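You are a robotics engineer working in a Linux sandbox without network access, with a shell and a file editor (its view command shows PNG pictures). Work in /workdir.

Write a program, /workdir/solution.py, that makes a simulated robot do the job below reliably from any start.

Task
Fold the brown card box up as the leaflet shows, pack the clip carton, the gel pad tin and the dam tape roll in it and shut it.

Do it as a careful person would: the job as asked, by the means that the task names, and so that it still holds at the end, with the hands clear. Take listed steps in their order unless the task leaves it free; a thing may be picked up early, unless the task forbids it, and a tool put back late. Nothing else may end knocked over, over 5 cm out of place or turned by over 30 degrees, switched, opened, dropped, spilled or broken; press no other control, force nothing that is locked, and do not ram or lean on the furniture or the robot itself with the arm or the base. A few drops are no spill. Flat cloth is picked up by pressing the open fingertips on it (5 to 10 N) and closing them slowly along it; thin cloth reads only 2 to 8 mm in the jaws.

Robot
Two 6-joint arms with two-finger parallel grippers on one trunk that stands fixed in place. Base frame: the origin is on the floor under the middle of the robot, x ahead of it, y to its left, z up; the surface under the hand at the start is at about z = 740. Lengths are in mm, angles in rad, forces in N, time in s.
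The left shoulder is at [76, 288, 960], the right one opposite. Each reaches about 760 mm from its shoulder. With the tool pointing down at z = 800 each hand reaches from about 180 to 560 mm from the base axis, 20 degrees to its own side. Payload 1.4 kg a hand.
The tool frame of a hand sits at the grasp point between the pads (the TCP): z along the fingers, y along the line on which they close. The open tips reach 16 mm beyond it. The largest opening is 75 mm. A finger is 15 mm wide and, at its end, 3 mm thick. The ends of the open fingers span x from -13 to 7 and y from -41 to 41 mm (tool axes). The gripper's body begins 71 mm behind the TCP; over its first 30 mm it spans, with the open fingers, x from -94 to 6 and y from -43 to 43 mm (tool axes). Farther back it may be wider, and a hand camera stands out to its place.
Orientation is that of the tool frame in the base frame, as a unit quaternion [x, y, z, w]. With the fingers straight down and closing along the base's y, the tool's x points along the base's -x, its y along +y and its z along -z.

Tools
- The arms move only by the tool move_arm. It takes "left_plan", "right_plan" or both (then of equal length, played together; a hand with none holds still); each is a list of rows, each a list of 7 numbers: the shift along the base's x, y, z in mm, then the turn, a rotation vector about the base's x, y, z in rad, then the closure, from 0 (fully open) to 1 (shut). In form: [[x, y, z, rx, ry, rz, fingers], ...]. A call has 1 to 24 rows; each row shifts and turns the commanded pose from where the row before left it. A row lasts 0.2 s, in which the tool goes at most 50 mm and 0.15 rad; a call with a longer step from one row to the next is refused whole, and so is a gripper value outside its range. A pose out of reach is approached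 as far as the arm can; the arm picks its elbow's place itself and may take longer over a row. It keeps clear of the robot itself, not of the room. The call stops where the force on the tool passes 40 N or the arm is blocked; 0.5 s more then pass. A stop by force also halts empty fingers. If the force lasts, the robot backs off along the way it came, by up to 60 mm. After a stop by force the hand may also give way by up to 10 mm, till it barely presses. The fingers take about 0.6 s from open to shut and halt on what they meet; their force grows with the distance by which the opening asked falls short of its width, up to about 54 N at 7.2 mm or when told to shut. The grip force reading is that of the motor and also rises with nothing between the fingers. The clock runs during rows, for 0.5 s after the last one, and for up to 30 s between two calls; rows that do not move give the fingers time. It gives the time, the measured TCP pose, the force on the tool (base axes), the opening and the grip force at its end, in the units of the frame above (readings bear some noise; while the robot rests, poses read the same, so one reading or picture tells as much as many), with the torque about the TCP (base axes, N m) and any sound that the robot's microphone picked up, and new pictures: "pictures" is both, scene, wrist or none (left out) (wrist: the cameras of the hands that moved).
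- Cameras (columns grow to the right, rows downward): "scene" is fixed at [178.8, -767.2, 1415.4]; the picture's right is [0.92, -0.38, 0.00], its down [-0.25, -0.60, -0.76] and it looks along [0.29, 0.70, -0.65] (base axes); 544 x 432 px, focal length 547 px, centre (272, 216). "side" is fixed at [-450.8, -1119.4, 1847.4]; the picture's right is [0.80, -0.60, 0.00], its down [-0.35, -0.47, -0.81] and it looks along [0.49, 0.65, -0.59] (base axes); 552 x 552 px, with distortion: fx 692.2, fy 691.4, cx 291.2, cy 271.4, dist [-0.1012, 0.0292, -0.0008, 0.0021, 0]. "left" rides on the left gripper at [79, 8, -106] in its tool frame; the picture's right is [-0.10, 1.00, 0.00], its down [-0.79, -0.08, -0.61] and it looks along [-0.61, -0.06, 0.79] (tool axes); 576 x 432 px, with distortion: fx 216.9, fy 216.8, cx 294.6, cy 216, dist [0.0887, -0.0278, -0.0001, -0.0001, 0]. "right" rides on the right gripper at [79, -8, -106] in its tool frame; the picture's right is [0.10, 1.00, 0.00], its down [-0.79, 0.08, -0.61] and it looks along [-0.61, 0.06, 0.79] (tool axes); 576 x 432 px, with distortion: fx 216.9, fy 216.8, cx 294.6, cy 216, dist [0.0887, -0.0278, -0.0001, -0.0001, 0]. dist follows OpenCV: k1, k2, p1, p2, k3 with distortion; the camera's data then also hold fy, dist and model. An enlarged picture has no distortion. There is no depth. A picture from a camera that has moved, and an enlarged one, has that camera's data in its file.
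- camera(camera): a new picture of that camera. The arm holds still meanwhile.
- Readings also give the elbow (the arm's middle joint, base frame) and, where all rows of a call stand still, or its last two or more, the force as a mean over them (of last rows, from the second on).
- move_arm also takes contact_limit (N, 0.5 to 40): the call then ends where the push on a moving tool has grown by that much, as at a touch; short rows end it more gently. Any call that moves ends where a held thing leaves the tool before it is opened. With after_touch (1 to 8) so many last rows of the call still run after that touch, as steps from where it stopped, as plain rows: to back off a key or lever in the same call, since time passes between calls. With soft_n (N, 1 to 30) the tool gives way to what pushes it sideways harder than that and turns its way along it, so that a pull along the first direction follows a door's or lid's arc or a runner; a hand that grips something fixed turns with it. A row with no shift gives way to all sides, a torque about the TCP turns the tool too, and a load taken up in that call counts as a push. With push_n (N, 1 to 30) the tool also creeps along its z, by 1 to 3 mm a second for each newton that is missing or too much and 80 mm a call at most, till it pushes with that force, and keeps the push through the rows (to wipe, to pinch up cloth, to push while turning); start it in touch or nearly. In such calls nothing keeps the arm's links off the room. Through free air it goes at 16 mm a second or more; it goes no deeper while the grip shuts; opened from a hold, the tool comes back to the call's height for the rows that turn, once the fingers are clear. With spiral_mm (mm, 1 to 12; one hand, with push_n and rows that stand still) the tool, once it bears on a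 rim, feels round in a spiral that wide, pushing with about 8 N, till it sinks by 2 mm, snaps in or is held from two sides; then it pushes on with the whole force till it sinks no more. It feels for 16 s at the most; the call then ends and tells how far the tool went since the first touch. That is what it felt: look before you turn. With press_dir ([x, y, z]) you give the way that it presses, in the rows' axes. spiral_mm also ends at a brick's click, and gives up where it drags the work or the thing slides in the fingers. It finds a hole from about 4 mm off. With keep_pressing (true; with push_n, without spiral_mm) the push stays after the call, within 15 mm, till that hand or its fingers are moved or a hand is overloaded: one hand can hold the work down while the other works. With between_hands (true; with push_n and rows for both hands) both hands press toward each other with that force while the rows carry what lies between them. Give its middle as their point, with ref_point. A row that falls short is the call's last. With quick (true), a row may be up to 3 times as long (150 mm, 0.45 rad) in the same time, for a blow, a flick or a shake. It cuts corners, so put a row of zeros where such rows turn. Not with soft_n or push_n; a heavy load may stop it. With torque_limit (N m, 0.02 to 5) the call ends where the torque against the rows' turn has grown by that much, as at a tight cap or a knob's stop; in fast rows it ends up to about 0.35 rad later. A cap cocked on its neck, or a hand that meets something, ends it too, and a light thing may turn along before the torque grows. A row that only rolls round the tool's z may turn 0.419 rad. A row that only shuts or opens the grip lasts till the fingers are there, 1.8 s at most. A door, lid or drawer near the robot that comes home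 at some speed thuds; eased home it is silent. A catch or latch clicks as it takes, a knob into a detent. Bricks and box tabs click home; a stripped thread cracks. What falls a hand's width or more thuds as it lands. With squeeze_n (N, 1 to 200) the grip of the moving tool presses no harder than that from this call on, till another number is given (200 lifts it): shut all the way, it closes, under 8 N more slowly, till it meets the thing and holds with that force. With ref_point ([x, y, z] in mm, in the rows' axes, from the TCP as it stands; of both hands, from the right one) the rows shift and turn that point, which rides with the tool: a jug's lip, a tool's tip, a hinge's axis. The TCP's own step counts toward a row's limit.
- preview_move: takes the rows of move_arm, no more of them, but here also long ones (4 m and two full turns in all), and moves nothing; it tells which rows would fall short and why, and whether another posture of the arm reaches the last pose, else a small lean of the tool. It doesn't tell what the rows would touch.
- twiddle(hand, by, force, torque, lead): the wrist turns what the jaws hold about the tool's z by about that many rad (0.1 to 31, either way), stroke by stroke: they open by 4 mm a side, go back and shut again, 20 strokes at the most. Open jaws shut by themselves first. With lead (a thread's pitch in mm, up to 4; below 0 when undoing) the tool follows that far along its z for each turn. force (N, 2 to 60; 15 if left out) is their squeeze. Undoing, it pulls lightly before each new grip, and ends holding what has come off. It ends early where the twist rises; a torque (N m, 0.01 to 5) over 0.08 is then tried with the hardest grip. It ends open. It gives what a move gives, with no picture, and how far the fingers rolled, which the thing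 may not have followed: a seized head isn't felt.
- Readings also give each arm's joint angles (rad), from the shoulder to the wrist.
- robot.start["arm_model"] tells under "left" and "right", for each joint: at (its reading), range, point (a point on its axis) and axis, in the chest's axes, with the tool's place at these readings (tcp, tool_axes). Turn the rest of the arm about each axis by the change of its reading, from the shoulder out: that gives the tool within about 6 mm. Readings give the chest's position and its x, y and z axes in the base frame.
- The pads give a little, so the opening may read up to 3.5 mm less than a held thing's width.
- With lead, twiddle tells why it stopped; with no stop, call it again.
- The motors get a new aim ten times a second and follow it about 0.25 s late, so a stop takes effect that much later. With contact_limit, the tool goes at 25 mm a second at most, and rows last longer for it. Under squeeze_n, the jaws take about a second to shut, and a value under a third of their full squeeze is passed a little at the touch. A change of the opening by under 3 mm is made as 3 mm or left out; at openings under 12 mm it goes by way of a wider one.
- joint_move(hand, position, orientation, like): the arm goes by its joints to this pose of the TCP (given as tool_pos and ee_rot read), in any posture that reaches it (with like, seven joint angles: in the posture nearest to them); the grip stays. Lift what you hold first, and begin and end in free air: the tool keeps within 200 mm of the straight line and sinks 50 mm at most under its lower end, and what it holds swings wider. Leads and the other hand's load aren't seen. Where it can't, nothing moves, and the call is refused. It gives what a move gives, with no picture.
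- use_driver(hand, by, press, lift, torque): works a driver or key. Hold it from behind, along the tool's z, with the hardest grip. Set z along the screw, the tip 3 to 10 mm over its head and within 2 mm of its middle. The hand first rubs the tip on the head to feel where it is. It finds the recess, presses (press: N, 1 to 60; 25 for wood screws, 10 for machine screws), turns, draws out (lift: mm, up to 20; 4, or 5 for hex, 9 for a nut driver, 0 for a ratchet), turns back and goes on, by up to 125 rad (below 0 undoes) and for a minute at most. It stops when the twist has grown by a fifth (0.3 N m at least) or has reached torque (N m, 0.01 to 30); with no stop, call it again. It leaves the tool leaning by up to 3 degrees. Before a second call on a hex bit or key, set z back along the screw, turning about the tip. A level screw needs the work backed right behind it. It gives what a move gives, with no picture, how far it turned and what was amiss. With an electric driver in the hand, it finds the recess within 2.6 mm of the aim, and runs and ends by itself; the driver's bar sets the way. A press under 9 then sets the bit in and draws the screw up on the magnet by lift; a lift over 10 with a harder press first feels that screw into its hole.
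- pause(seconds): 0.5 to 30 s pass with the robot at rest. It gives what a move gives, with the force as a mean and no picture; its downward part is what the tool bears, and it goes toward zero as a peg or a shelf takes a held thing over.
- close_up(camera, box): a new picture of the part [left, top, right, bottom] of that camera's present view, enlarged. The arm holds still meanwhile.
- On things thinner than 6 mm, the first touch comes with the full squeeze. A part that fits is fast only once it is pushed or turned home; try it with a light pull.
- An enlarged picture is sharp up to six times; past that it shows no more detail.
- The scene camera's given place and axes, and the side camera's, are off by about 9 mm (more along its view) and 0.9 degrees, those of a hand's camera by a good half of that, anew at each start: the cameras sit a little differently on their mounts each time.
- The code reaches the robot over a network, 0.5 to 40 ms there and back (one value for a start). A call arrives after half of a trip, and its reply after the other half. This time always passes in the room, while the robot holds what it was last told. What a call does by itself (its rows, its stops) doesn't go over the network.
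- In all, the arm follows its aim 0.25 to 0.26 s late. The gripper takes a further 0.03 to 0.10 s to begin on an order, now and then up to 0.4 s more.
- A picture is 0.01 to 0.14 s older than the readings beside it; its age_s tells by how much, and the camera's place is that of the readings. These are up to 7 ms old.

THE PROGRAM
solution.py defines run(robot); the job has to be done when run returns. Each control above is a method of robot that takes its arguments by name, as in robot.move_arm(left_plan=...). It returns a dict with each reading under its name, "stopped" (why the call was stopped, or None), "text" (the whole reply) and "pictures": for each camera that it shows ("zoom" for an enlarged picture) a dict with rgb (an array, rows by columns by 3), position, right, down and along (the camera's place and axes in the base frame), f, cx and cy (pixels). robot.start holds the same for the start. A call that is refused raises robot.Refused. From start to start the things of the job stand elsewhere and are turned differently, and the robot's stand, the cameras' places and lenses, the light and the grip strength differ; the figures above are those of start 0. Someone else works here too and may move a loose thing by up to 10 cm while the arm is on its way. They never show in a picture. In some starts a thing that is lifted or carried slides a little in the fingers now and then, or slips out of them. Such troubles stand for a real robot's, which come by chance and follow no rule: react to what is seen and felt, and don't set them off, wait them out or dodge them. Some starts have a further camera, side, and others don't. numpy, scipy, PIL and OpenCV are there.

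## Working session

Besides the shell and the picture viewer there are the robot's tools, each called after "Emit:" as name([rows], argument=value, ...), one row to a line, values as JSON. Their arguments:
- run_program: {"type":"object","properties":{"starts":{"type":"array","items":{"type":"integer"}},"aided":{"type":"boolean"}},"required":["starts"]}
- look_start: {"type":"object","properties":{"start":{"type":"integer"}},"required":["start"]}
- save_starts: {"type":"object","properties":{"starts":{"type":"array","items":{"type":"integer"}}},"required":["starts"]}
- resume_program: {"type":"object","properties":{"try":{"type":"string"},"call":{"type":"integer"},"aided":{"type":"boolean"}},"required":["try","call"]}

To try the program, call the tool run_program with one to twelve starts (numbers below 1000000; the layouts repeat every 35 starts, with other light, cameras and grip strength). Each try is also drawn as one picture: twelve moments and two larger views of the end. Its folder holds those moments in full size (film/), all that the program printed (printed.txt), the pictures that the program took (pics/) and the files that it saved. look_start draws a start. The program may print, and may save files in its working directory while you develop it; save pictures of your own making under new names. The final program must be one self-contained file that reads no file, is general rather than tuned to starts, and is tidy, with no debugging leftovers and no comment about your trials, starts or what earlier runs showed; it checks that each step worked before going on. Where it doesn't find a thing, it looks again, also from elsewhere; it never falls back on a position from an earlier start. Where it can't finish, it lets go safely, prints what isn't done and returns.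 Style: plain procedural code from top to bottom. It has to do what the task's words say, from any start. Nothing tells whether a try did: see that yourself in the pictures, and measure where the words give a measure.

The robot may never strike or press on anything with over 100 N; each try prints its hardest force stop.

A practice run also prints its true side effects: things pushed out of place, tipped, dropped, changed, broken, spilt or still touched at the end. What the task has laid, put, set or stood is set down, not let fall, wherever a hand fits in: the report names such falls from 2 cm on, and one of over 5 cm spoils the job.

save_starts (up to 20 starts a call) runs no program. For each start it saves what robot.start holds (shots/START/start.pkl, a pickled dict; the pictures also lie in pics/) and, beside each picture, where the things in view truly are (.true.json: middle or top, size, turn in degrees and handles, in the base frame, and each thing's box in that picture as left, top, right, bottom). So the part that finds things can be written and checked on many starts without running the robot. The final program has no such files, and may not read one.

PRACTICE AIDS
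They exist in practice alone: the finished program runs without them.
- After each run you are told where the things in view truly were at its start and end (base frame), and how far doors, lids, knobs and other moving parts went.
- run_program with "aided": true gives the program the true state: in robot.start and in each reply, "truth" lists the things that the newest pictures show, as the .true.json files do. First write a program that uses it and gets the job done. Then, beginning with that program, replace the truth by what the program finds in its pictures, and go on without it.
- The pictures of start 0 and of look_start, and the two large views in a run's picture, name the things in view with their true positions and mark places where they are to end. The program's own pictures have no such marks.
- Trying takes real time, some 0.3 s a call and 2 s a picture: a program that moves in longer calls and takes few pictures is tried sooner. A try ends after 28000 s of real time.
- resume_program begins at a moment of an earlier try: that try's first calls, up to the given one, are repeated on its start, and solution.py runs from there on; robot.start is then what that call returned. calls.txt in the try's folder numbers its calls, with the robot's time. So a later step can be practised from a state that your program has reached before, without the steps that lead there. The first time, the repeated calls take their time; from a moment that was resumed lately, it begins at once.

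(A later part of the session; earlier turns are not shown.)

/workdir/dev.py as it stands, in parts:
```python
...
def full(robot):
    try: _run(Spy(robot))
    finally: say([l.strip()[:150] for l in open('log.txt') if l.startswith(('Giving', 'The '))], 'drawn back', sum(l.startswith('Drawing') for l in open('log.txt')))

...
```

View /workdir/pics/s.png

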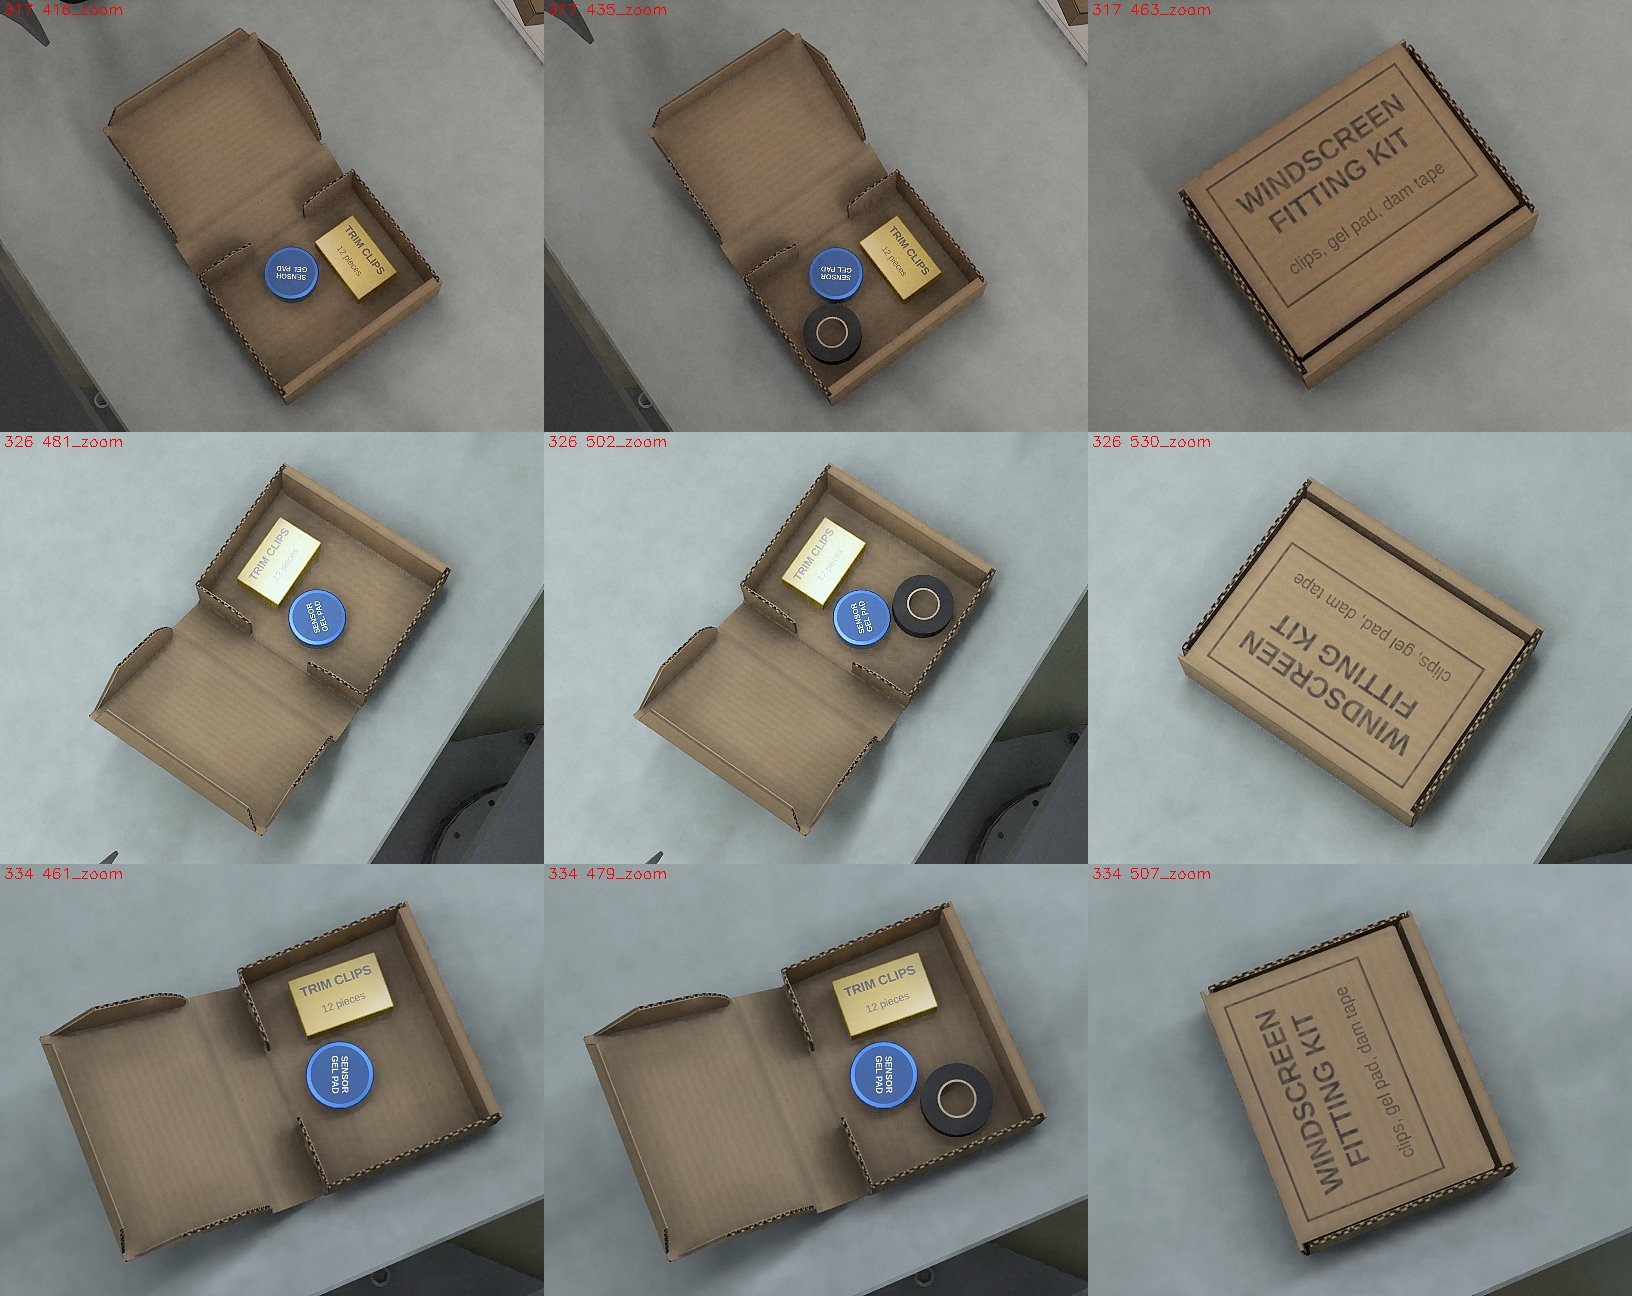

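```bash
cd /workdir && cat b.sh && cat > x.py <<'E'
def run(robot):
    full(robot)
E
./b.sh && python -c "import solution" && cat dev.py | head -120
```

```text
#!/bin/bash
cd /workdir; ./mk.sh q1.py q2.py q3.py q4.py q7.py q8.py q5.py q6.py dev.py aid.py x.py; python -m pyflakes solution.py 2>/dev/null | grep -v redefinition; python -c "import solution"

# ================= development aids
import pickle, os, time, sys
np.set_printoptions(precision=1, suppress=True, linewidth=200)
DEV = dict(calls=0, truth={}, log=[], obs=0, verbose=False)
LOG = open('log.txt', 'a') if 'runs' in os.getcwd() else sys.stdout
say = print
def print(*a, **k): say(*a, **k, file=LOG, flush=True)
class Spy:
    def __init__(s, robot): s.r = robot; s.start = robot.start; s.Refused = robot.Refused; note(robot.start)
    def __getattr__(s, name):
        def call(**kw):
            r = getattr(s.r, name)(**kw); DEV['calls'] += 1; note(r)
            if r.get('stopped') or 'short by' in r['text']: print('   STOP', DEV['calls'], where(), r['stopped'], [l[:200] for l in r['text'].split('\n') if 'short by' in l])
            for l in r['text'].split('\n'):
                if 'heard' in l or 'click' in l: print('   SOUND', DEV['calls'], where(), l[:120])
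            return r
        return call
def where():
    f = sys._getframe(1)
    while f and f.f_code.co_name in ('call', 'act', 'move', 'travel', 'where', 'settle', 'mv', 'look'): f = f.f_back
    return f'{f.f_code.co_name}:{f.f_lineno}'
def note(r):
    for t in r.get('truth', []) or []: DEV['truth'][t['name'].replace('brown card box', '').strip() or 'base'] = dict(t, call=DEV['calls'])
def save(name):
    pickle.dump(({k: v for k, v in S.items() if k != 'robot'}, DEV), open(f'ck_{name}.pkl', 'wb')); print('CHECKPOINT', name, 'call', DEV['calls'], 't', S['reply']['clock'], 'real', round(time.time() - T0))
def load(robot, path):
    s, d = pickle.load(open(path, 'rb')); S.clear(); S.update(s); DEV.update(d); S['robot'] = Spy(robot)
T0 = time.time()
short = lambda n: ''.join(w[0] for w in n.split()) if n != 'lid' else n
def truth(tag='', cam='scene'):
    if cam: S['robot'].camera(camera=cam)
    T = DEV['truth']; seen = DEV.setdefault('seen', {}); b = T['base']
    print('  T', DEV['calls'], tag, b['centre'], b['yaw'], b['tilt'], ' '.join(f"{short(k)}={t['now']}" for k, t in sorted(T.items()) if 'now' in t and abs(t['now'] - seen.get(k, 0)) > 1))
    seen.update({k: t['now'] for k, t in T.items() if 'now' in t and abs(t['now'] - seen.get(k, 0)) > 1})
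def true_box():
    T = DEV['truth']; tilted = T['base']['tilt'] > 4; P, Q = ([], []) if tilted else ([(0, 0)], [T['base']['centre'][:2]])
    for n in ('back wall',) if tilted else ('left side', 'right side', 'front wall', 'back wall'):
        if n in T and (tilted or T[n]['call'] == T['base']['call']): P.append(PANELS[n][1]); Q.append(T[n]['pivot'][:2])
    P = np.array(P, float); Q = np.array(Q, float)
    x = least_squares(lambda v: np.r_[((P @ about(UP, v[2])[:2, :2].T) + v[:2] - Q).ravel(), v[2] - T['base']['yaw']], [*Q[0], T['base']['yaw']]).x
    b = flat_box(*x)
    for n, i in INDEX.items():
        if n in T and 'now' in T[n]: b['angles'][i] = T[n]['now']
    if tilted: b['angles'][0] = T['base']['tilt']
    return b
def true_thing(n):
    t = DEV['truth'][n]; return vec(*t['centre'][:2], t['centre'][2] - SIZES[n][2] / 2, t.get('yaw', 0))
def record(kind, **data):
    DEV['obs'] += 1
    pickle.dump(dict(data, kind=kind, true=true_box() if has_truth() else None, off=DEV.get('off'), things={n: true_thing(n) for n in SIZES if n in DEV['truth']}, step=DEV.get('step'), truth=DEV['truth'],
                     S={k: v for k, v in S.items() if k in ('box', 'things', 'cal', 'scene', 'edge', 'busy', 'locked')}, joints={h: read_joints(h) for h in HANDS}), open(f"obs_{DEV['obs']:03d}.pkl", 'wb'))
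def zoom(P, rad, name='scene'):
    return enlarged(camera_of(S['lens']['scene']), np.asarray(P) + rad * np.vstack([np.eye(3), -np.eye(3)]))
def W(*v): b = S['box']; return b['p'] + b['R'] @ (vec(*v) - [0, 0, 1.5])
def hgap(): return round(float(gap_between(*[balls(*true_pose(h)) for h in HANDS])))
_move = move
def move(ways, **kw):
    if DEV['verbose'] and 'pictures' not in kw and sys._getframe(1).f_code.co_name in DEV['verbose']:
        _move(ways, pictures=DEV.get('pics', 'wrist'), **kw); r = S['reply']; A = S.get('axes', np.eye(3))
        T = DEV['truth']; i = lambda v: ' '.join(f'{x:.0f}' for x in v)
        print('  ', where().split(':')[1], *[f"{h[0]} {i(local_place(h))} e {i((place_of(h, S['arm'][h]['at']) - S['arm'][h]['p'] - S['arm'][h]['R'] @ S['arm'][h]['at']) @ A)} w{r[h + '_width']:.1f}" for h in ways], 'F', i(S['arm'][list(ways)[0]]['force'] @ A), end=''); brief()
    else: _move(ways, **kw)
    if kw.get('squeeze_n') == SQUEEZE: print('   grasp', [(S['reply'][h + '_width'], S['reply'][h + '_grasp_force']) for h in ways])
_safely = safely
def safely(step, *a):
    if step not in (observe, travel): DEV['step'] = f"{step.__name__} {a[0]}"; save_quiet()
    return _safely(step, *a)
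def save_quiet():
    pickle.dump(({k: v for k, v in S.items() if k != 'robot'}, DEV), open(f"ck_{DEV['calls']}.pkl", 'wb')); print('>', DEV['calls'], DEV['step'], 't', round(S['reply']['clock']))
STAGES = ['start', 'sides', 'ears', 'front', 'back', 'pack', 'shut']
def stages(first='start', last='shut'):
    for i in range(STAGES.index(first), STAGES.index(last) + 1):
        JOB[i][1](); save(STAGES[i])
def start(robot):
    begin(Spy(robot))
def autoload(robot, *paths):
    paths = [f'/workdir/runs/{p.split()[0]}/ck_{p.split()[1]}.pkl' for p in paths]
    gap = lambda r: abs(r['clock'] - robot.start['clock']) + np.abs(np.subtract(r['left_tool_pos'], robot.start['left_tool_pos'])).sum()
    best = min((gap(pickle.load(open(p, 'rb'))[0]['reply']), p) for p in paths); load(robot, best[1]); print('loaded', best)
_run = run
def full(robot):
    try: _run(Spy(robot))
    finally: say([l.strip()[:150] for l in open('log.txt') if l.startswith(('Giving', 'The '))], 'drawn back', sum(l.startswith('Drawing') for l in open('log.txt')))

def brief():
    T = DEV['truth']; seen = DEV.setdefault('seen', {}); b = T['base']; pose = [round(v) for v in (*b['centre'], b['yaw'], b['tilt'])]
    moved = np.abs(np.subtract(pose, DEV.get('pose', 0))).max() > 1
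    if moved: DEV['pose'] = pose
    print(' |', *pose * int(moved), ' '.join(f"{short(k)}={t['now']:.0f}" for k, t in sorted(T.items()) if 'now' in t and abs(t['now'] - seen.get(k, 0)) > 1.5))
    seen.update({k: t['now'] for k, t in T.items() if 'now' in t and abs(t['now'] - seen.get(k, 0)) > 1.5})
_hold_down = hold_down
def hold_down(hand, *a): _hold_down(hand, *a); r = S['reply']; print('   hold', hand, r[hand + '_ft_force'], round(local_place(hand)[2], 1))
```

Emit:
run_program(starts=[322,324,326,328,331,334,342], aided=true)

```text
start 322: the program ran to its end; ended at 1261 s after 446 calls; force stops 0; side effects: none; picture: runs/119_start322/film.png
truly, at the start (base frame, mm): brown card box middle [429.0, 87.0, 741.0], turned -108.0 degrees; clip carton middle [501.0, -140.0, 750.0], turned 42.0 degrees; brown card box inside top [431.0, 86.0, 743.0], turned -108.0 degrees; gel pad tin middle [424.0, -242.0, 749.0], turned -121.0 degrees; dam tape roll middle [474.0, 362.0, 749.0], turned 108.0 degrees; brown card box left front ear middle [374.0, 222.0, 741.0], turned to -0.0 degrees (shut 90.0, open 0.0); brown card box wall top middle [314.0, 124.0, 741.0], turned to -0.0 degrees (shut 90.0, open 0.0); brown card box inner wall middle [288.0, 133.0, 741.0], turned to -0.0 degrees (shut 90.0, open 0.0); brown card box front wall middle [340.0, 116.0, 741.0], turned to -0.0 degrees (shut 90.0, open 0.0); brown card box left side middle [464.0, 192.0, 741.0], turned to 0.0 degrees (shut 90.0, open 0.0); brown card box right front ear middle [304.0, 11.0, 741.0], turned to -0.0 degrees (shut 90.0, open 0.0); brown card box right side middle [395.0, -19.0, 741.0], turned to 0.0 degrees (shut 90.0, open 0.0); brown card box left back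 ear middle [552.0, 163.0, 741.0], turned to 0.0 degrees (shut 90.0, open 0.0); brown card box right back ear middle [483.0, -48.0, 741.0], turned to 0.0 degrees (shut 90.0, open 0.0); brown card box back wall middle [518.0, 57.0, 741.0], turned to -0.0 degrees (shut 90.0, open 0.0); brown card box right lid wing middle [574.0, -67.0, 741.0], turned to 0.0 degrees (shut 90.0, open 0.0)
truly, at the end (base frame, mm): brown card box middle [366.0, -22.0, 741.0], turned -1.0 degrees; clip carton middle [416.0, -17.0, 753.0], turned 88.0 degrees; brown card box inside top [367.0, -20.0, 743.0], turned -1.0 degrees; gel pad tin middle [362.0, 5.0, 752.0], turned -75.0 degrees; dam tape roll middle [317.0, -41.0, 752.0], turned 112.0 degrees; brown card box wall top middle [365.0, -88.0, 790.0], turned to 91.2 degrees (shut 90.0, open 0.0); brown card box left front ear middle [308.0, -87.0, 766.0], turned to 89.6 degrees (shut 90.0, open 0.0); brown card box front wall middle [365.0, -91.0, 766.0], turned to 89.4 degrees (shut 90.0, open 0.0); brown card box inner wall middle [365.0, -84.0, 766.0], turned to 88.0 degrees (shut 90.0, open 0.0); brown card box lid flap middle [365.0, -80.0, 769.0], turned to 86.6 degrees (shut 90.0, open 0.0); brown card box right front ear middle [423.0, -89.0, 766.0], turned to 89.6 degrees (shut 90.0, open 0.0); brown card box left back ear middle [309.0, 45.0, 766.0], turned to 89.5 degrees (shut 90.0, open 0.0); brown card box back wall middle [368.0, 48.0, 766.0], turned to 87.4 degrees (shut 90.0, open 0.0); brown card box left side middle [280.0, -20.0, 766.0], turned to 90.9 degrees (shut 90.0, open 0.0); brown card box left lid wing middle [284.0, -16.0, 772.0], turned to 88.8 degrees (shut 90.0, open 0.0); brown card box lid middle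 [367.0, -15.0, 790.0], turned to 93.0 degrees (shut 90.0, open 0.0)
truly, parts that move: brown card box left front ear turns from 90 (shut) to 0 (open) degrees: -0 at the start, -9.5 to 154.7 on the way, 89.6 at the end; brown card box wall top turns from 90 (shut) to 0 (open) degrees: -0 at the start, -0.3 to 98.1 on the way, 91.2 at the end; brown card box inner wall turns from 90 (shut) to 0 (open) degrees: -0 at the start, -0 to 110.7 on the way, 88 at the end; brown card box front wall turns from 90 (shut) to 0 (open) degrees: -0 at the start, -2.4 to 91.2 on the way, 89.4 at the end; brown card box left side turns from 90 (shut) to 0 (open) degrees: 0 at the start, 0 to 139.1 on the way, 90.9 at the end; brown card box right front ear turns from 90 (shut) to 0 (open) degrees: -0 at the start, -17.2 to 150.1 on the way, 89.6 at the end; brown card box right side turns from 90 (shut) to 0 (open) degrees: 0 at the start, 0 to 142.3 on the way, 89.4 at the end; brown card box left back ear turns from 90 (shut) to 0 (open) degrees: 0 at the start, -9.5 to 153.7 on the way, 89.5 at the end
['The box is folded, packed and shut.'] drawn back 1

start 324: the program ran to its end; ended at 1228 s after 427 calls; force stops 0; side effects: none; picture: runs/119_start324/film.png
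truly, at the start (base frame, mm): brown card box middle [475.0, -27.0, 741.0], turned -26.0 degrees; clip carton middle [362.0, -280.0, 750.0], turned -78.0 degrees; brown card box inside top [476.0, -26.0, 743.0], turned -26.0 degrees; gel pad tin middle [541.0, -247.0, 749.0], turned -145.0 degrees; dam tape roll middle [461.0, 353.0, 749.0], turned -136.0 degrees; brown card box inner wall middle [410.0, -161.0, 741.0], turned to 0.0 degrees (shut 90.0, open 0.0); brown card box left side middle [375.0, 22.0, 741.0], turned to -0.0 degrees (shut 90.0, open 0.0); brown card box left back ear middle [417.0, 106.0, 741.0], turned to 0.0 degrees (shut 90.0, open 0.0); brown card box wall top middle [422.0, -136.0, 741.0], turned to -0.0 degrees (shut 90.0, open 0.0); brown card box front wall middle [434.0, -111.0, 741.0], turned to -0.0 degrees (shut 90.0, open 0.0); brown card box left front ear middle [334.0, -63.0, 741.0], turned to -0.0 degrees (shut 90.0, open 0.0); brown card box left lid wing middle [467.0, 183.0, 741.0], turned to 0.0 degrees (shut 90.0, open 0.0); brown card box right front ear middle [533.0, -161.0, 741.0], turned to -0.0 degrees (shut 90.0, open 0.0); brown card box back wall middle [517.0, 57.0, 741.0], turned to -0.0 degrees (shut 90.0, open 0.0); brown card box lid middle [556.0, 137.0, 741.0], turned to -0.0 degrees (shut 90.0, open 0.0); brown card box right side middle [575.0, -76.0, 741.0], turned to -0.0 degrees (shut 90.0, open 0.0)
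truly, at the end (base frame, mm): brown card box middle [381.0, -28.0, 741.0], turned -1.0 degrees; clip carton middle [426.0, -27.0, 753.0], turned 89.0 degrees; brown card box inside top [381.0, -27.0, 743.0], turned -1.0 degrees; gel pad tin middle [374.0, -5.0, 752.0], turned -115.0 degrees; dam tape roll middle [332.0, -46.0, 752.0], turned -137.0 degrees; brown card box left front ear middle [323.0, -93.0, 765.0], turned to 89.6 degrees (shut 90.0, open 0.0); brown card box wall top middle [380.0, -94.0, 791.0], turned to 90.4 degrees (shut 90.0, open 0.0); brown card box front wall middle [380.0, -98.0, 766.0], turned to 89.4 degrees (shut 90.0, open 0.0); brown card box inner wall middle [380.0, -91.0, 766.0], turned to 88.8 degrees (shut 90.0, open 0.0); brown card box lid flap middle [380.0, -86.0, 769.0], turned to 86.4 degrees (shut 90.0, open 0.0); brown card box right front ear middle [437.0, -96.0, 766.0], turned to 89.6 degrees (shut 90.0, open 0.0); brown card box left back ear middle [324.0, 39.0, 765.0], turned to 89.5 degrees (shut 90.0, open 0.0); brown card box back wall middle [383.0, 42.0, 766.0], turned to 87.4 degrees (shut 90.0, open 0.0); brown card box left side middle [295.0, -26.0, 766.0], turned to 91.0 degrees (shut 90.0, open 0.0); brown card box left lid wing middle [299.0, -22.0, 771.0], turned to 88.4 degrees (shut 90.0, open 0.0); brown card box lid middle [381.0, -21.0, 790.0], turned to 93.3 degrees (shut 90.0, open 0.0)
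truly, parts that move: brown card box inner wall turns from 90 (shut) to 0 (open) degrees: 0 at the start, 0 to 108.6 on the way, 88.8 at the end; brown card box left side turns from 90 (shut) to 0 (open) degrees: -0 at the start, -0 to 138 on the way, 91 at the end; brown card box left back ear turns from 90 (shut) to 0 (open) degrees: 0 at the start, -7.2 to 154.5 on the way, 89.5 at the end; brown card box wall top turns from 90 (shut) to 0 (open) degrees: -0 at the start, -0.1 to 98.3 on the way, 90.4 at the end; brown card box front wall turns from 90 (shut) to 0 (open) degrees: -0 at the start, -3 to 90.9 on the way, 89.4 at the end; brown card box left front ear turns from 90 (shut) to 0 (open) degrees: -0 at the start, -7.2 to 153.7 on the way, 89.6 at the end; brown card box left lid wing turns from 90 (shut) to 0 (open) degrees: 0 at the start, 0 to 149.8 on the way, 88.4 at the end; brown card box right front ear turns from 90 (shut) to 0 (open) degrees: -0 at the start, -13.9 to 153.8 on the way, 89.6 at the end
['The box is folded, packed and shut.'] drawn back 0

start 326: the program ran to its end; ended at 1295 s after 456 calls; force stops 0; side effects: none; picture: runs/119_start326/film.png
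truly, at the start (base frame, mm): brown card box middle [423.0, 109.0, 741.0], turned 142.0 degrees; clip carton middle [511.0, -243.0, 750.0], turned -114.0 degrees; brown card box inside top [422.0, 108.0, 743.0], turned 142.0 degrees; gel pad tin middle [402.0, -232.0, 749.0], turned -41.0 degrees; dam tape roll middle [304.0, 317.0, 749.0], turned 80.0 degrees; brown card box left lid wing middle [386.0, -99.0, 741.0], turned to 0.0 degrees (shut 90.0, open 0.0); brown card box lid flap middle [257.0, -100.0, 741.0], turned to 0.0 degrees (shut 90.0, open 0.0); brown card box lid middle [309.0, -34.0, 741.0], turned to 0.0 degrees (shut 90.0, open 0.0); brown card box right side middle [335.0, 178.0, 741.0], turned to 0.0 degrees (shut 90.0, open 0.0); brown card box right back ear middle [278.0, 105.0, 741.0], turned to 0.0 degrees (shut 90.0, open 0.0); brown card box left back ear middle [452.0, -33.0, 741.0], turned to 0.0 degrees (shut 90.0, open 0.0); brown card box right front ear middle [394.0, 252.0, 741.0], turned to -0.0 degrees (shut 90.0, open 0.0); brown card box back wall middle [364.0, 35.0, 741.0], turned to -0.0 degrees (shut 90.0, open 0.0); brown card box right lid wing middle [229.0, 26.0, 741.0], turned to 0.0 degrees (shut 90.0, open 0.0); brown card box front wall middle [481.0, 183.0, 741.0], turned to -0.0 degrees (shut 90.0, open 0.0); brown card box wall top middle [498.0, 204.0, 741.0], turned to -0.0 degrees (shut 90.0, open 0.0)
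truly, at the end (base frame, mm): brown card box middle [380.0, -27.0, 741.0], turned 0.0 degrees; clip carton middle [424.0, -26.0, 753.0], turned -90.0 degrees; brown card box inside top [380.0, -25.0, 743.0], turned 0.0 degrees; dam tape roll middle [333.0, -46.0, 752.0], turned 79.0 degrees; brown card box left front ear middle [323.0, -93.0, 765.0], turned to 89.6 degrees (shut 90.0, open 0.0); brown card box wall top middle [379.0, -93.0, 791.0], turned to 90.0 degrees (shut 90.0, open 0.0); brown card box front wall middle [379.0, -96.0, 766.0], turned to 89.4 degrees (shut 90.0, open 0.0); brown card box inner wall middle [379.0, -89.0, 766.0], turned to 89.1 degrees (shut 90.0, open 0.0); brown card box lid flap middle [379.0, -85.0, 772.0], turned to 87.5 degrees (shut 90.0, open 0.0); brown card box right front ear middle [437.0, -93.0, 766.0], turned to 89.6 degrees (shut 90.0, open 0.0); brown card box left back ear middle [321.0, 39.0, 765.0], turned to 89.5 degrees (shut 90.0, open 0.0); brown card box back wall middle [380.0, 43.0, 766.0], turned to 87.3 degrees (shut 90.0, open 0.0); brown card box left side middle [294.0, -27.0, 766.0], turned to 91.2 degrees (shut 90.0, open 0.0); brown card box left lid wing middle [297.0, -23.0, 773.0], turned to 88.7 degrees (shut 90.0, open 0.0); brown card box lid middle [380.0, -20.0, 791.0], turned to 92.1 degrees (shut 90.0, open 0.0); brown card box right back ear middle [439.0, 39.0, 766.0], turned to 89.4 degrees (shut 90.0, open 0.0)
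truly, parts that move: brown card box left lid wing turns from 90 (shut) to 0 (open) degrees: 0 at the start, 0 to 150.2 on the way, 88.7 at the end; brown card box lid flap turns from 90 (shut) to 0 (open) degrees: 0 at the start, -14.4 to 119.4 on the way, 87.5 at the end; brown card box lid turns from 90 (shut) to 0 (open) degrees: 0 at the start, -0.9 to 92.3 on the way, 92.1 at the end; brown card box right side turns from 90 (shut) to 0 (open) degrees: 0 at the start, 0 to 141.6 on the way, 89.3 at the end; brown card box right back ear turns from 90 (shut) to 0 (open) degrees: 0 at the start, -14.7 to 153.8 on the way, 89.4 at the end; brown card box left back ear turns from 90 (shut) to 0 (open) degrees: 0 at the start, -8.8 to 153.3 on the way, 89.5 at the end; brown card box right front ear turns from 90 (shut) to 0 (open) degrees: -0 at the start, -14.7 to 153 on the way, 89.6 at the end; brown card box back wall turns from 90 (shut) to 0 (open) degrees: -0 at the start, -0.6 to 90.5 on the way, 87.3 at the end
['The box is folded, packed and shut.'] drawn back 0

start 328: the program ran to its end; ended at 1323 s after 479 calls; force stops 0; side effects: none; picture: runs/119_start328/film.png
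truly, at the start (base frame, mm): brown card box middle [456.0, 141.0, 741.0], turned 84.0 degrees; clip carton middle [330.0, -236.0, 750.0], turned 161.0 degrees; brown card box inside top [455.0, 141.0, 743.0], turned 84.0 degrees; gel pad tin middle [521.0, -215.0, 749.0], turned -18.0 degrees; dam tape roll middle [467.0, 349.0, 749.0], turned -128.0 degrees; brown card box lid middle [275.0, 162.0, 741.0], turned to -0.0 degrees (shut 90.0, open 0.0); brown card box right lid wing middle [284.0, 262.0, 741.0], turned to 0.0 degrees (shut 90.0, open 0.0); brown card box back wall middle [363.0, 152.0, 741.0], turned to -0.0 degrees (shut 90.0, open 0.0); brown card box lid flap middle [192.0, 171.0, 741.0], turned to -0.0 degrees (shut 90.0, open 0.0); brown card box left lid wing middle [261.0, 62.0, 741.0], turned to 0.0 degrees (shut 90.0, open 0.0); brown card box right back ear middle [376.0, 262.0, 741.0], turned to 0.0 degrees (shut 90.0, open 0.0); brown card box left back ear middle [351.0, 41.0, 741.0], turned to 0.0 degrees (shut 90.0, open 0.0); brown card box right side middle [469.0, 252.0, 741.0], turned to -0.0 degrees (shut 90.0, open 0.0); brown card box left side middle [444.0, 31.0, 741.0], turned to -0.0 degrees (shut 90.0, open 0.0); brown card box front wall middle [550.0, 131.0, 741.0], turned to -0.0 degrees (shut 90.0, open 0.0); brown card box right front ear middle [563.0, 241.0, 741.0], turned to -0.0 degrees (shut 90.0, open 0.0)
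truly, at the end (base frame, mm): brown card box middle [386.0, -28.0, 741.0], turned -1.0 degrees; clip carton middle [429.0, -29.0, 753.0], turned -91.0 degrees; brown card box inside top [386.0, -26.0, 743.0], turned -1.0 degrees; gel pad tin middle [380.0, -4.0, 752.0], turned 11.0 degrees; dam tape roll middle [340.0, -52.0, 752.0], turned -127.0 degrees; brown card box left front ear middle [328.0, -92.0, 765.0], turned to 89.6 degrees (shut 90.0, open 0.0); brown card box wall top middle [385.0, -94.0, 791.0], turned to 89.8 degrees (shut 90.0, open 0.0); brown card box front wall middle [385.0, -97.0, 766.0], turned to 89.4 degrees (shut 90.0, open 0.0); brown card box inner wall middle [385.0, -90.0, 766.0], turned to 89.4 degrees (shut 90.0, open 0.0); brown card box lid flap middle [385.0, -86.0, 769.0], turned to 86.5 degrees (shut 90.0, open 0.0); brown card box right front ear middle [442.0, -95.0, 766.0], turned to 89.6 degrees (shut 90.0, open 0.0); brown card box left back ear middle [329.0, 39.0, 765.0], turned to 89.5 degrees (shut 90.0, open 0.0); brown card box back wall middle [388.0, 42.0, 766.0], turned to 87.4 degrees (shut 90.0, open 0.0); brown card box left side middle [300.0, -26.0, 766.0], turned to 91.2 degrees (shut 90.0, open 0.0); brown card box left lid wing middle [304.0, -22.0, 771.0], turned to 88.5 degrees (shut 90.0, open 0.0); brown card box lid middle [386.0, -21.0, 790.0], turned to 93.1 degrees (shut 90.0, open 0.0)
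truly, parts that move: brown card box lid turns from 90 (shut) to 0 (open) degrees: -0 at the start, -0.6 to 93.1 on the way, 93.1 at the end; brown card box right lid wing turns from 90 (shut) to 0 (open) degrees: 0 at the start, 0 to 150.4 on the way, 88.3 at the end; brown card box back wall turns from 90 (shut) to 0 (open) degrees: -0 at the start, -0.6 to 90.5 on the way, 87.4 at the end; brown card box lid flap turns from 90 (shut) to 0 (open) degrees: -0 at the start, -12.8 to 117.5 on the way, 86.5 at the end; brown card box left lid wing turns from 90 (shut) to 0 (open) degrees: 0 at the start, 0 to 149.8 on the way, 88.5 at the end; brown card box right back ear turns from 90 (shut) to 0 (open) degrees: 0 at the start, -10.7 to 153.7 on the way, 89.4 at the end; brown card box left back ear turns from 90 (shut) to 0 (open) degrees: 0 at the start, -11.3 to 153.7 on the way, 89.5 at the end; brown card box right side turns from 90 (shut) to 0 (open) degrees: -0 at the start, -0.1 to 139.7 on the way, 89.3 at the end
['The box is folded, packed and shut.'] drawn back 1

start 331: the program ran to its end; ended at 1365 s after 485 calls; force stops 0; side effects: none; picture: runs/119_start331/film.png
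truly, at the start (base frame, mm): brown card box middle [349.0, 143.0, 741.0], turned 40.0 degrees; clip carton middle [301.0, -193.0, 750.0], turned -133.0 degrees; brown card box inside top [348.0, 145.0, 743.0], turned 40.0 degrees; gel pad tin middle [235.0, -85.0, 749.0], turned 164.0 degrees; dam tape roll middle [433.0, 307.0, 749.0], turned 164.0 degrees; brown card box back wall middle [288.0, 215.0, 741.0], turned to -0.0 degrees (shut 90.0, open 0.0); brown card box right back ear middle [373.0, 286.0, 741.0], turned to 0.0 degrees (shut 90.0, open 0.0); brown card box left front ear middle [326.0, -1.0, 741.0], turned to -0.0 degrees (shut 90.0, open 0.0); brown card box lid middle [231.0, 282.0, 741.0], turned to -0.0 degrees (shut 90.0, open 0.0); brown card box right side middle [434.0, 215.0, 741.0], turned to 0.0 degrees (shut 90.0, open 0.0); brown card box right lid wing middle [305.0, 349.0, 741.0], turned to 0.0 degrees (shut 90.0, open 0.0); brown card box left side middle [264.0, 71.0, 741.0], turned to -0.0 degrees (shut 90.0, open 0.0); brown card box left back ear middle [204.0, 142.0, 741.0], turned to 0.0 degrees (shut 90.0, open 0.0); brown card box left lid wing middle [152.0, 219.0, 741.0], turned to 0.0 degrees (shut 90.0, open 0.0); brown card box front wall middle [410.0, 72.0, 741.0], turned to -0.0 degrees (shut 90.0, open 0.0); brown card box lid flap middle [176.0, 346.0, 741.0], turned to 0.0 degrees (shut 90.0, open 0.0)
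truly, at the end (base frame, mm): brown card box middle [388.0, -26.0, 741.0], turned -1.0 degrees; clip carton middle [435.0, -22.0, 753.0], turned -91.0 degrees; brown card box inside top [388.0, -25.0, 743.0], turned -1.0 degrees; gel pad tin middle [378.0, 0.0, 752.0], turned 157.0 degrees; dam tape roll middle [341.0, -45.0, 752.0], turned 162.0 degrees; brown card box left front ear middle [329.0, -91.0, 766.0], turned to 89.6 degrees (shut 90.0, open 0.0); brown card box wall top middle [387.0, -92.0, 791.0], turned to 90.6 degrees (shut 90.0, open 0.0); brown card box front wall middle [387.0, -96.0, 766.0], turned to 89.4 degrees (shut 90.0, open 0.0); brown card box inner wall middle [387.0, -88.0, 766.0], turned to 88.6 degrees (shut 90.0, open 0.0); brown card box lid flap middle [387.0, -84.0, 770.0], turned to 86.7 degrees (shut 90.0, open 0.0); brown card box right front ear middle [444.0, -93.0, 766.0], turned to 89.6 degrees (shut 90.0, open 0.0); brown card box left back ear middle [330.0, 41.0, 766.0], turned to 89.4 degrees (shut 90.0, open 0.0); brown card box back wall middle [389.0, 44.0, 766.0], turned to 87.4 degrees (shut 90.0, open 0.0); brown card box left side middle [301.0, -25.0, 766.0], turned to 89.5 degrees (shut 90.0, open 0.0); brown card box left lid wing middle [306.0, -21.0, 772.0], turned to 89.2 degrees (shut 90.0, open 0.0); brown card box lid middle [388.0, -19.0, 790.0], turned to 92.9 degrees (shut 90.0, open 0.0)
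truly, parts that move: brown card box back wall turns from 90 (shut) to 0 (open) degrees: -0 at the start, -0.5 to 90.5 on the way, 87.4 at the end; brown card box right back ear turns from 90 (shut) to 0 (open) degrees: 0 at the start, -12.7 to 154.1 on the way, 89.4 at the end; brown card box left front ear turns from 90 (shut) to 0 (open) degrees: -0 at the start, -7.3 to 153.8 on the way, 89.6 at the end; brown card box lid turns from 90 (shut) to 0 (open) degrees: -0 at the start, -1 to 93 on the way, 92.9 at the end; brown card box right side turns from 90 (shut) to 0 (open) degrees: 0 at the start, -0.1 to 140.7 on the way, 89.4 at the end; brown card box right lid wing turns from 90 (shut) to 0 (open) degrees: 0 at the start, -0.3 to 150.7 on the way, 88.9 at the end; brown card box left side turns from 90 (shut) to 0 (open) degrees: -0 at the start, -0 to 138.1 on the way, 89.5 at the end; brown card box left back ear turns from 90 (shut) to 0 (open) degrees: 0 at the start, -7.3 to 153.5 on the way, 89.4 at the end
['The box is folded, packed and shut.'] drawn back 2

start 334: the program ran to its end; ended at 1198 s after 416 calls; force stops 0; side effects: none; picture: runs/119_start334/film.png
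truly, at the start (base frame, mm): brown card box middle [461.0, 2.0, 741.0], turned -178.0 degrees; clip carton middle [331.0, -407.0, 750.0], turned 138.0 degrees; brown card box inside top [461.0, 0.0, 743.0], turned -178.0 degrees; gel pad tin middle [306.0, -292.0, 749.0], turned 158.0 degrees; dam tape roll middle [437.0, 249.0, 749.0], turned -169.0 degrees; brown card box right lid wing middle [368.0, -187.0, 741.0], turned to 0.0 degrees (shut 90.0, open 0.0); brown card box right back ear middle [354.0, -96.0, 741.0], turned to 0.0 degrees (shut 90.0, open 0.0); brown card box lid middle [468.0, -180.0, 741.0], turned to -0.0 degrees (shut 90.0, open 0.0); brown card box lid flap middle [471.0, -264.0, 741.0], turned to 0.0 degrees (shut 90.0, open 0.0); brown card box back wall middle [465.0, -92.0, 741.0], turned to -0.0 degrees (shut 90.0, open 0.0); brown card box right side middle [350.0, -2.0, 741.0], turned to -0.0 degrees (shut 90.0, open 0.0); brown card box left lid wing middle [569.0, -180.0, 741.0], turned to 0.0 degrees (shut 90.0, open 0.0); brown card box left back ear middle [576.0, -87.0, 741.0], turned to 0.0 degrees (shut 90.0, open 0.0); brown card box right front ear middle [347.0, 92.0, 741.0], turned to -0.0 degrees (shut 90.0, open 0.0); brown card box left side middle [573.0, 6.0, 741.0], turned to -0.0 degrees (shut 90.0, open 0.0); brown card box front wall middle [458.0, 95.0, 741.0], turned to -0.0 degrees (shut 90.0, open 0.0)
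truly, at the end (base frame, mm): brown card box middle [374.0, -30.0, 741.0], turned -1.0 degrees; clip carton middle [420.0, -31.0, 753.0], turned -91.0 degrees; brown card box inside top [374.0, -28.0, 743.0], turned -1.0 degrees; gel pad tin middle [362.0, -5.0, 752.0], turned 157.0 degrees; brown card box left front ear middle [315.0, -95.0, 765.0], turned to 89.6 degrees (shut 90.0, open 0.0); brown card box wall top middle [372.0, -96.0, 791.0], turned to 90.3 degrees (shut 90.0, open 0.0); brown card box front wall middle [372.0, -99.0, 766.0], turned to 89.4 degrees (shut 90.0, open 0.0); brown card box inner wall middle [372.0, -92.0, 766.0], turned to 88.9 degrees (shut 90.0, open 0.0); brown card box lid flap middle [372.0, -88.0, 769.0], turned to 86.6 degrees (shut 90.0, open 0.0); brown card box left back ear middle [317.0, 37.0, 765.0], turned to 89.5 degrees (shut 90.0, open 0.0); brown card box left side middle [288.0, -28.0, 766.0], turned to 91.2 degrees (shut 90.0, open 0.0); brown card box left lid wing middle [291.0, -24.0, 772.0], turned to 88.4 degrees (shut 90.0, open 0.0); brown card box back wall middle [375.0, 40.0, 766.0], turned to 87.4 degrees (shut 90.0, open 0.0); brown card box lid middle [374.0, -23.0, 790.0], turned to 93.1 degrees (shut 90.0, open 0.0); brown card box right back ear middle [434.0, 35.0, 766.0], turned to 89.4 degrees (shut 90.0, open 0.0); brown card box right lid wing middle [456.0, -28.0, 771.0], turned to 88.6 degrees (shut 90.0, open 0.0)
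truly, parts that move: brown card box right lid wing turns from 90 (shut) to 0 (open) degrees: 0 at the start, 0 to 151.1 on the way, 88.6 at the end; brown card box right back ear turns from 90 (shut) to 0 (open) degrees: 0 at the start, -9.2 to 153.6 on the way, 89.4 at the end; brown card box lid turns from 90 (shut) to 0 (open) degrees: -0 at the start, -1.8 to 93.1 on the way, 93.1 at the end; brown card box lid flap turns from 90 (shut) to 0 (open) degrees: 0 at the start, -13.7 to 117.2 on the way, 86.6 at the end; brown card box back wall turns from 90 (shut) to 0 (open) degrees: -0 at the start, -2 to 90.5 on the way, 87.4 at the end; brown card box right side turns from 90 (shut) to 0 (open) degrees: -0 at the start, -0 to 139 on the way, 89.4 at the end; brown card box left lid wing turns from 90 (shut) to 0 (open) degrees: 0 at the start, 0 to 149.6 on the way, 88.4 at the end; brown card box left back ear turns from 90 (shut) to 0 (open) degrees: 0 at the start, -11.6 to 154.2 on the way, 89.5 at the end
['The box is folded, packed and shut.'] drawn back 0

start 342: the program ran to its end; ended at 1285 s after 462 calls; force stops 0; side effects: none; picture: runs/119_start342/film.png
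truly, at the start (base frame, mm): brown card box middle [449.0, 90.0, 741.0], turned -56.0 degrees; clip carton middle [580.0, -178.0, 750.0], turned -101.0 degrees; brown card box inside top [451.0, 91.0, 743.0], turned -56.0 degrees; gel pad tin middle [369.0, -178.0, 749.0], turned -98.0 degrees; dam tape roll middle [483.0, 366.0, 749.0], turned -117.0 degrees; brown card box left side middle [386.0, 182.0, 741.0], turned to -0.0 degrees (shut 90.0, open 0.0); brown card box left front ear middle [308.0, 128.0, 741.0], turned to -0.0 degrees (shut 90.0, open 0.0); brown card box left back ear middle [463.0, 235.0, 741.0], turned to 0.0 degrees (shut 90.0, open 0.0); brown card box front wall middle [372.0, 37.0, 741.0], turned to -0.0 degrees (shut 90.0, open 0.0); brown card box wall top middle [349.0, 21.0, 741.0], turned to -0.0 degrees (shut 90.0, open 0.0); brown card box inner wall middle [326.0, 6.0, 741.0], turned to 0.0 degrees (shut 90.0, open 0.0); brown card box back wall middle [526.0, 143.0, 741.0], turned to -0.0 degrees (shut 90.0, open 0.0); brown card box left lid wing middle [545.0, 278.0, 741.0], turned to 0.0 degrees (shut 90.0, open 0.0); brown card box right side middle [512.0, -1.0, 741.0], turned to -0.0 degrees (shut 90.0, open 0.0); brown card box lid middle [599.0, 194.0, 741.0], turned to -0.0 degrees (shut 90.0, open 0.0); brown card box right front ear middle [434.0, -55.0, 741.0], turned to -0.0 degrees (shut 90.0, open 0.0)
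truly, at the end (base frame, mm): brown card box middle [381.0, -21.0, 741.0], turned -1.0 degrees; clip carton middle [427.0, -19.0, 753.0], turned -90.0 degrees; brown card box inside top [381.0, -20.0, 743.0], turned -1.0 degrees; gel pad tin middle [371.0, 4.0, 752.0], turned -100.0 degrees; dam tape roll middle [331.0, -39.0, 752.0], turned -117.0 degrees; brown card box left front ear middle [323.0, -87.0, 766.0], turned to 89.6 degrees (shut 90.0, open 0.0); brown card box wall top middle [380.0, -87.0, 790.0], turned to 91.6 degrees (shut 90.0, open 0.0); brown card box front wall middle [380.0, -91.0, 766.0], turned to 89.4 degrees (shut 90.0, open 0.0); brown card box inner wall middle [380.0, -84.0, 766.0], turned to 87.6 degrees (shut 90.0, open 0.0); brown card box lid flap middle [380.0, -79.0, 767.0], turned to 85.8 degrees (shut 90.0, open 0.0); brown card box right front ear middle [438.0, -88.0, 766.0], turned to 89.6 degrees (shut 90.0, open 0.0); brown card box left back ear middle [323.0, 45.0, 766.0], turned to 89.5 degrees (shut 90.0, open 0.0); brown card box back wall middle [382.0, 49.0, 766.0], turned to 87.5 degrees (shut 90.0, open 0.0); brown card box left side middle [294.0, -20.0, 766.0], turned to 90.4 degrees (shut 90.0, open 0.0); brown card box left lid wing middle [298.0, -16.0, 771.0], turned to 88.5 degrees (shut 90.0, open 0.0); brown card box lid middle [381.0, -14.0, 789.0], turned to 93.8 degrees (shut 90.0, open 0.0)
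truly, parts that move: brown card box left side turns from 90 (shut) to 0 (open) degrees: -0 at the start, -0 to 139.1 on the way, 90.4 at the end; brown card box left front ear turns from 90 (shut) to 0 (open) degrees: -0 at the start, -9.5 to 154 on the way, 89.6 at the end; brown card box left back ear turns from 90 (shut) to 0 (open) degrees: 0 at the start, -9.5 to 154 on the way, 89.5 at the end; brown card box front wall turns from 90 (shut) to 0 (open) degrees: -0 at the start, -1.8 to 91.1 on the way, 89.4 at the end; brown card box wall top turns from 90 (shut) to 0 (open) degrees: -0 at the start, -0.4 to 98.4 on the way, 91.6 at the end; brown card box inner wall turns from 90 (shut) to 0 (open) degrees: 0 at the start, 0 to 108.9 on the way, 87.6 at the end; brown card box back wall turns from 90 (shut) to 0 (open) degrees: -0 at the start, -0.5 to 90.5 on the way, 87.5 at the end; brown card box left lid wing turns from 90 (shut) to 0 (open) degrees: 0 at the start, 0 to 150.6 on the way, 88.5 at the end
['The box is folded, packed and shut.'] drawn back 1
```

```bash
cd /workdir && cp final_v5.py solution.py && python sm.py 119 | cut -c1-260; for s in 322 328 331 342; do echo == $s; grep -n -B3 -A3 "^Drawing" runs/119_start$s/log.txt | cut -c1-200; done
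```

```text
== 119_start322 27 steps; last: shut_lid lid | seen #51 0.78 376 -20 -1.4 bw=87 lid=90 lf=87 | err 0.7 0.7 -0.2
  STOP 65 slide_blank:1275 stopped in row 18 (right hand): the arm was blocked (hand on something outside)
  61 slide_blank [338. 0. -90: seen #9 0.02 434 88 -112.4  | err 76.8 67.7 -15.6
  304 hold_front [ 440. -150. : seen #25 0.60 438 -135 5.6 b=0 | err 0.9 -4.5 -0.3
  304 hold_front [ 440. -150. : seen #26 0.60 438 -135 5.6  | err 0.9 -4.5 -0.3
  The box is folded, packed and shut.
== 119_start324 26 steps; last: shut_lid lid | seen #48 0.79 382 -27 -0.8 bw=87 lid=93 lf=88 | err 1.1 0.3 0.4
  hover #36 0.79 tin [ 509.5 -409.   740.     0. ] err 7 4 0
  The box is folded, packed and shut.
== 119_start326 29 steps; last: shut_lid lid | seen #55 0.84 379 -26 0.0 bw=88 lid=89 lf=87 | err 0.8 -0.1 0.3
  62 slide_blank [338. 0. -90: seen #12 0.03 354 -11 -92.1  | err -28.0 -148.9 76.2
  62 slide_blank [338. 0. -90: seen #13 0.09 279 67 -122.2  | err -103.3 -70.2 46.1
  77 slide_blank [338. 0. -90: seen #15 0.07 332 -11 -88.7  | err -32.1 -79.3 34.7
  The box is folded, packed and shut.
== 119_start328 29 steps; last: shut_lid lid | seen #55 0.75 383 -26 -1.6 bw=86 lid=92 lf=88 | err 0.8 -0.1 -0.4
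  72 slide_blank [338. 0. -90: seen #12 0.05 363 1 -36.2  | err -53.1 44.5 -41.2
  STOP 92 slide_blank:1280 stopped in row 3 (right hand): the arm was blocked (hand on something outside)
  84 slide_blank [338. 0. -90: seen #14 0.02 411 -34 7.7  | err 65.6 17.0 69.7
  The box is folded, packed and shut.
== 119_start331 29 steps; last: shut_lid lid | seen #58 0.81 381 -25 -0.9 bw=87 lid=90 lf=87 | err 0.7 -0.5 -0.0
  STOP 82 slide_blank:1280 None ["right hand out of reach, approached as far as the arm can: row 2 (row 2: the arm would meet the robot's body; short by
  STOP 85 back_off:807 None ["right hand out of reach, approached as far as the arm can: row 1 (row 1: the arm would meet the robot's body; short by 39.
  74 slide_blank [338. 0. -90: seen #13 0.06 357 91 67.9  | err 15.0 120.2 122.9
  74 slide_blank [338. 0. -90: seen #14 0.04 405 20 -26.0  | err 62.7 49.3 29.0
  STOP 395 carry:1858 stopped in row 8 (right hand): the held thing left the tool
  again 403 put_in clip carton after: found #40 +1 carton [ 414.  -373.5  740.    51. ] err 1 -2 0
  The box is folded, packed and shut.
== 119_start334 26 steps; last: shut_lid lid | seen #47 0.81 380 -34 -1.4 bw=86 lid=90 lf=88 llw=90 | err 0.2 -1.0 -0.2
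  The box is folded, packed and shut.
== 119_start342 26 steps; last: shut_lid lid | seen #58 0.83 381 -22 -0.6 bw=88 lid=95 lf=88 | err 0.6 -0.1 0.2
  hover #3 0.74 carton [ 583.5 -166.5  740.    79. ] err 4 12 0
  hover #6 0.73 carton [ 583.  -164.5  740.    82. ] err 3 14 3
  hover #9 0.67 carton [ 584.  -166.5  740.    79. ] err 4 12 0
  Drawing back: the clip carton does not stay in its place
  again 53 set_aside clip carton after: found #10 +0 carton [ 580. -179.  740.   79.] err 0 -1 0; tin [ 367.5 -178.   740.     0. ] err -1 0 0; roll [
  hover #12 0.74 carton [ 583.5 -170.5  740.    79. ] err 4 8 0
  The box is folded, packed and shut.
== 322
14-  seen #8 0.90 438 87 -108.3  | err 0.2 0.9 -0.2 
15-> 61 slide_blank [338.   0. -90.] t 200
16-   STOP 65 slide_blank:1275 stopped in row 18 (right hand): the arm was blocked (hand on something outside); the commanded pose is now the measured one []
17:Drawing back: a move was cut short (stopped in row 18 (right hand): the arm was blocked (hand on something outside); the commanded pose is now the measured one)
18-  seen #9 0.02 434 88 -112.4  | err 76.8 67.7 -15.6 
19-  seen #10 0.88 357 21 -97.0  | err 0.1 0.3 -0.2 
20-> 72 slide_blank [338.   0. -90.] t 229
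== 328
22-  seen #13 0.88 416 -45 5.0  | err 0.1 -0.9 0.0 
23-> 84 slide_blank [338.   0. -90.] t 258
24-   STOP 92 slide_blank:1280 stopped in row 3 (right hand): the arm was blocked (hand on something outside); the commanded pose is now the measured one []
25:Drawing back: a move was cut short (stopped in row 3 (right hand): the arm was blocked (hand on something outside); the commanded pose is now the measured one)
26-  seen #14 0.02 411 -34 7.7  | err 65.6 17.0 69.7 
27-  seen #15 0.81 345 -51 -62.3  | err -0.8 -0.4 -0.3 
28-> 99 slide_blank [338.   0. -90.] t 297
== 331
20-  seen #12 0.78 343 145 40.6  | err 1.1 0.7 0.4 
21-> 74 slide_blank [338.   0. -90.] t 255
22-   STOP 82 slide_blank:1280 None ["right hand out of reach, approached as far as the arm can: row 2 (row 2: the arm would meet the robot's body; short by 14.0 mm and 0.052 rad)"]
23:Drawing back: a move was cut short (out of reach)
24-   STOP 85 back_off:807 None ["right hand out of reach, approached as far as the arm can: row 1 (row 1: the arm would meet the robot's body; short by 39.0 mm and 0.0 rad)"]
25-  seen #13 0.06 357 91 67.9  | err 15.0 120.2 122.9 
26-  seen #14 0.04 405 20 -26.0  | err 62.7 49.3 29.0 
--
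80-  hover #38 0.96 carton [ 402.5 -407.   740.    46. ] err 2 -0 1
81-   grasp [(45.1, 13.2)]
82-   STOP 395 carry:1858 stopped in row 8 (right hand): the held thing left the tool; the commanded pose is now the measured one []
83:Drawing back: a move was cut short (stopped in row 8 (right hand): the held thing left the tool; the commanded pose is now the measured one)
84-  seen #39 0.80 382 -28 0.3  | err 0.2 -0.6 -0.2 
85-  found #40 +1 carton [ 414.  -373.5  740.    51. ] err 1 -2 0
86-> 403 put_in clip carton t 1159
== 342
10-  hover #7 0.98 carton [ 581.  -180.5  740.    79. ] err 1 -2 0
11-  hover #8 0.84 carton [ 582.  -174.5  740.    79. ] err 2 4 0
12-  hover #9 0.67 carton [ 584.  -166.5  740.    79. ] err 4 12 0
13:Drawing back: the clip carton does not stay in its place
14-  found #10 +0 carton [ 580. -179.  740.   79.] err 0 -1 0; tin [ 367.5 -178.   740.     0. ] err -1 0 0; roll [483.5 366.  740.    0. ] err 1 0 0
15-> 53 set_aside clip carton t 184
16-  hover #11 0.84 carton [ 581.  -177.5  740.    79. ] err 1 1 0
```

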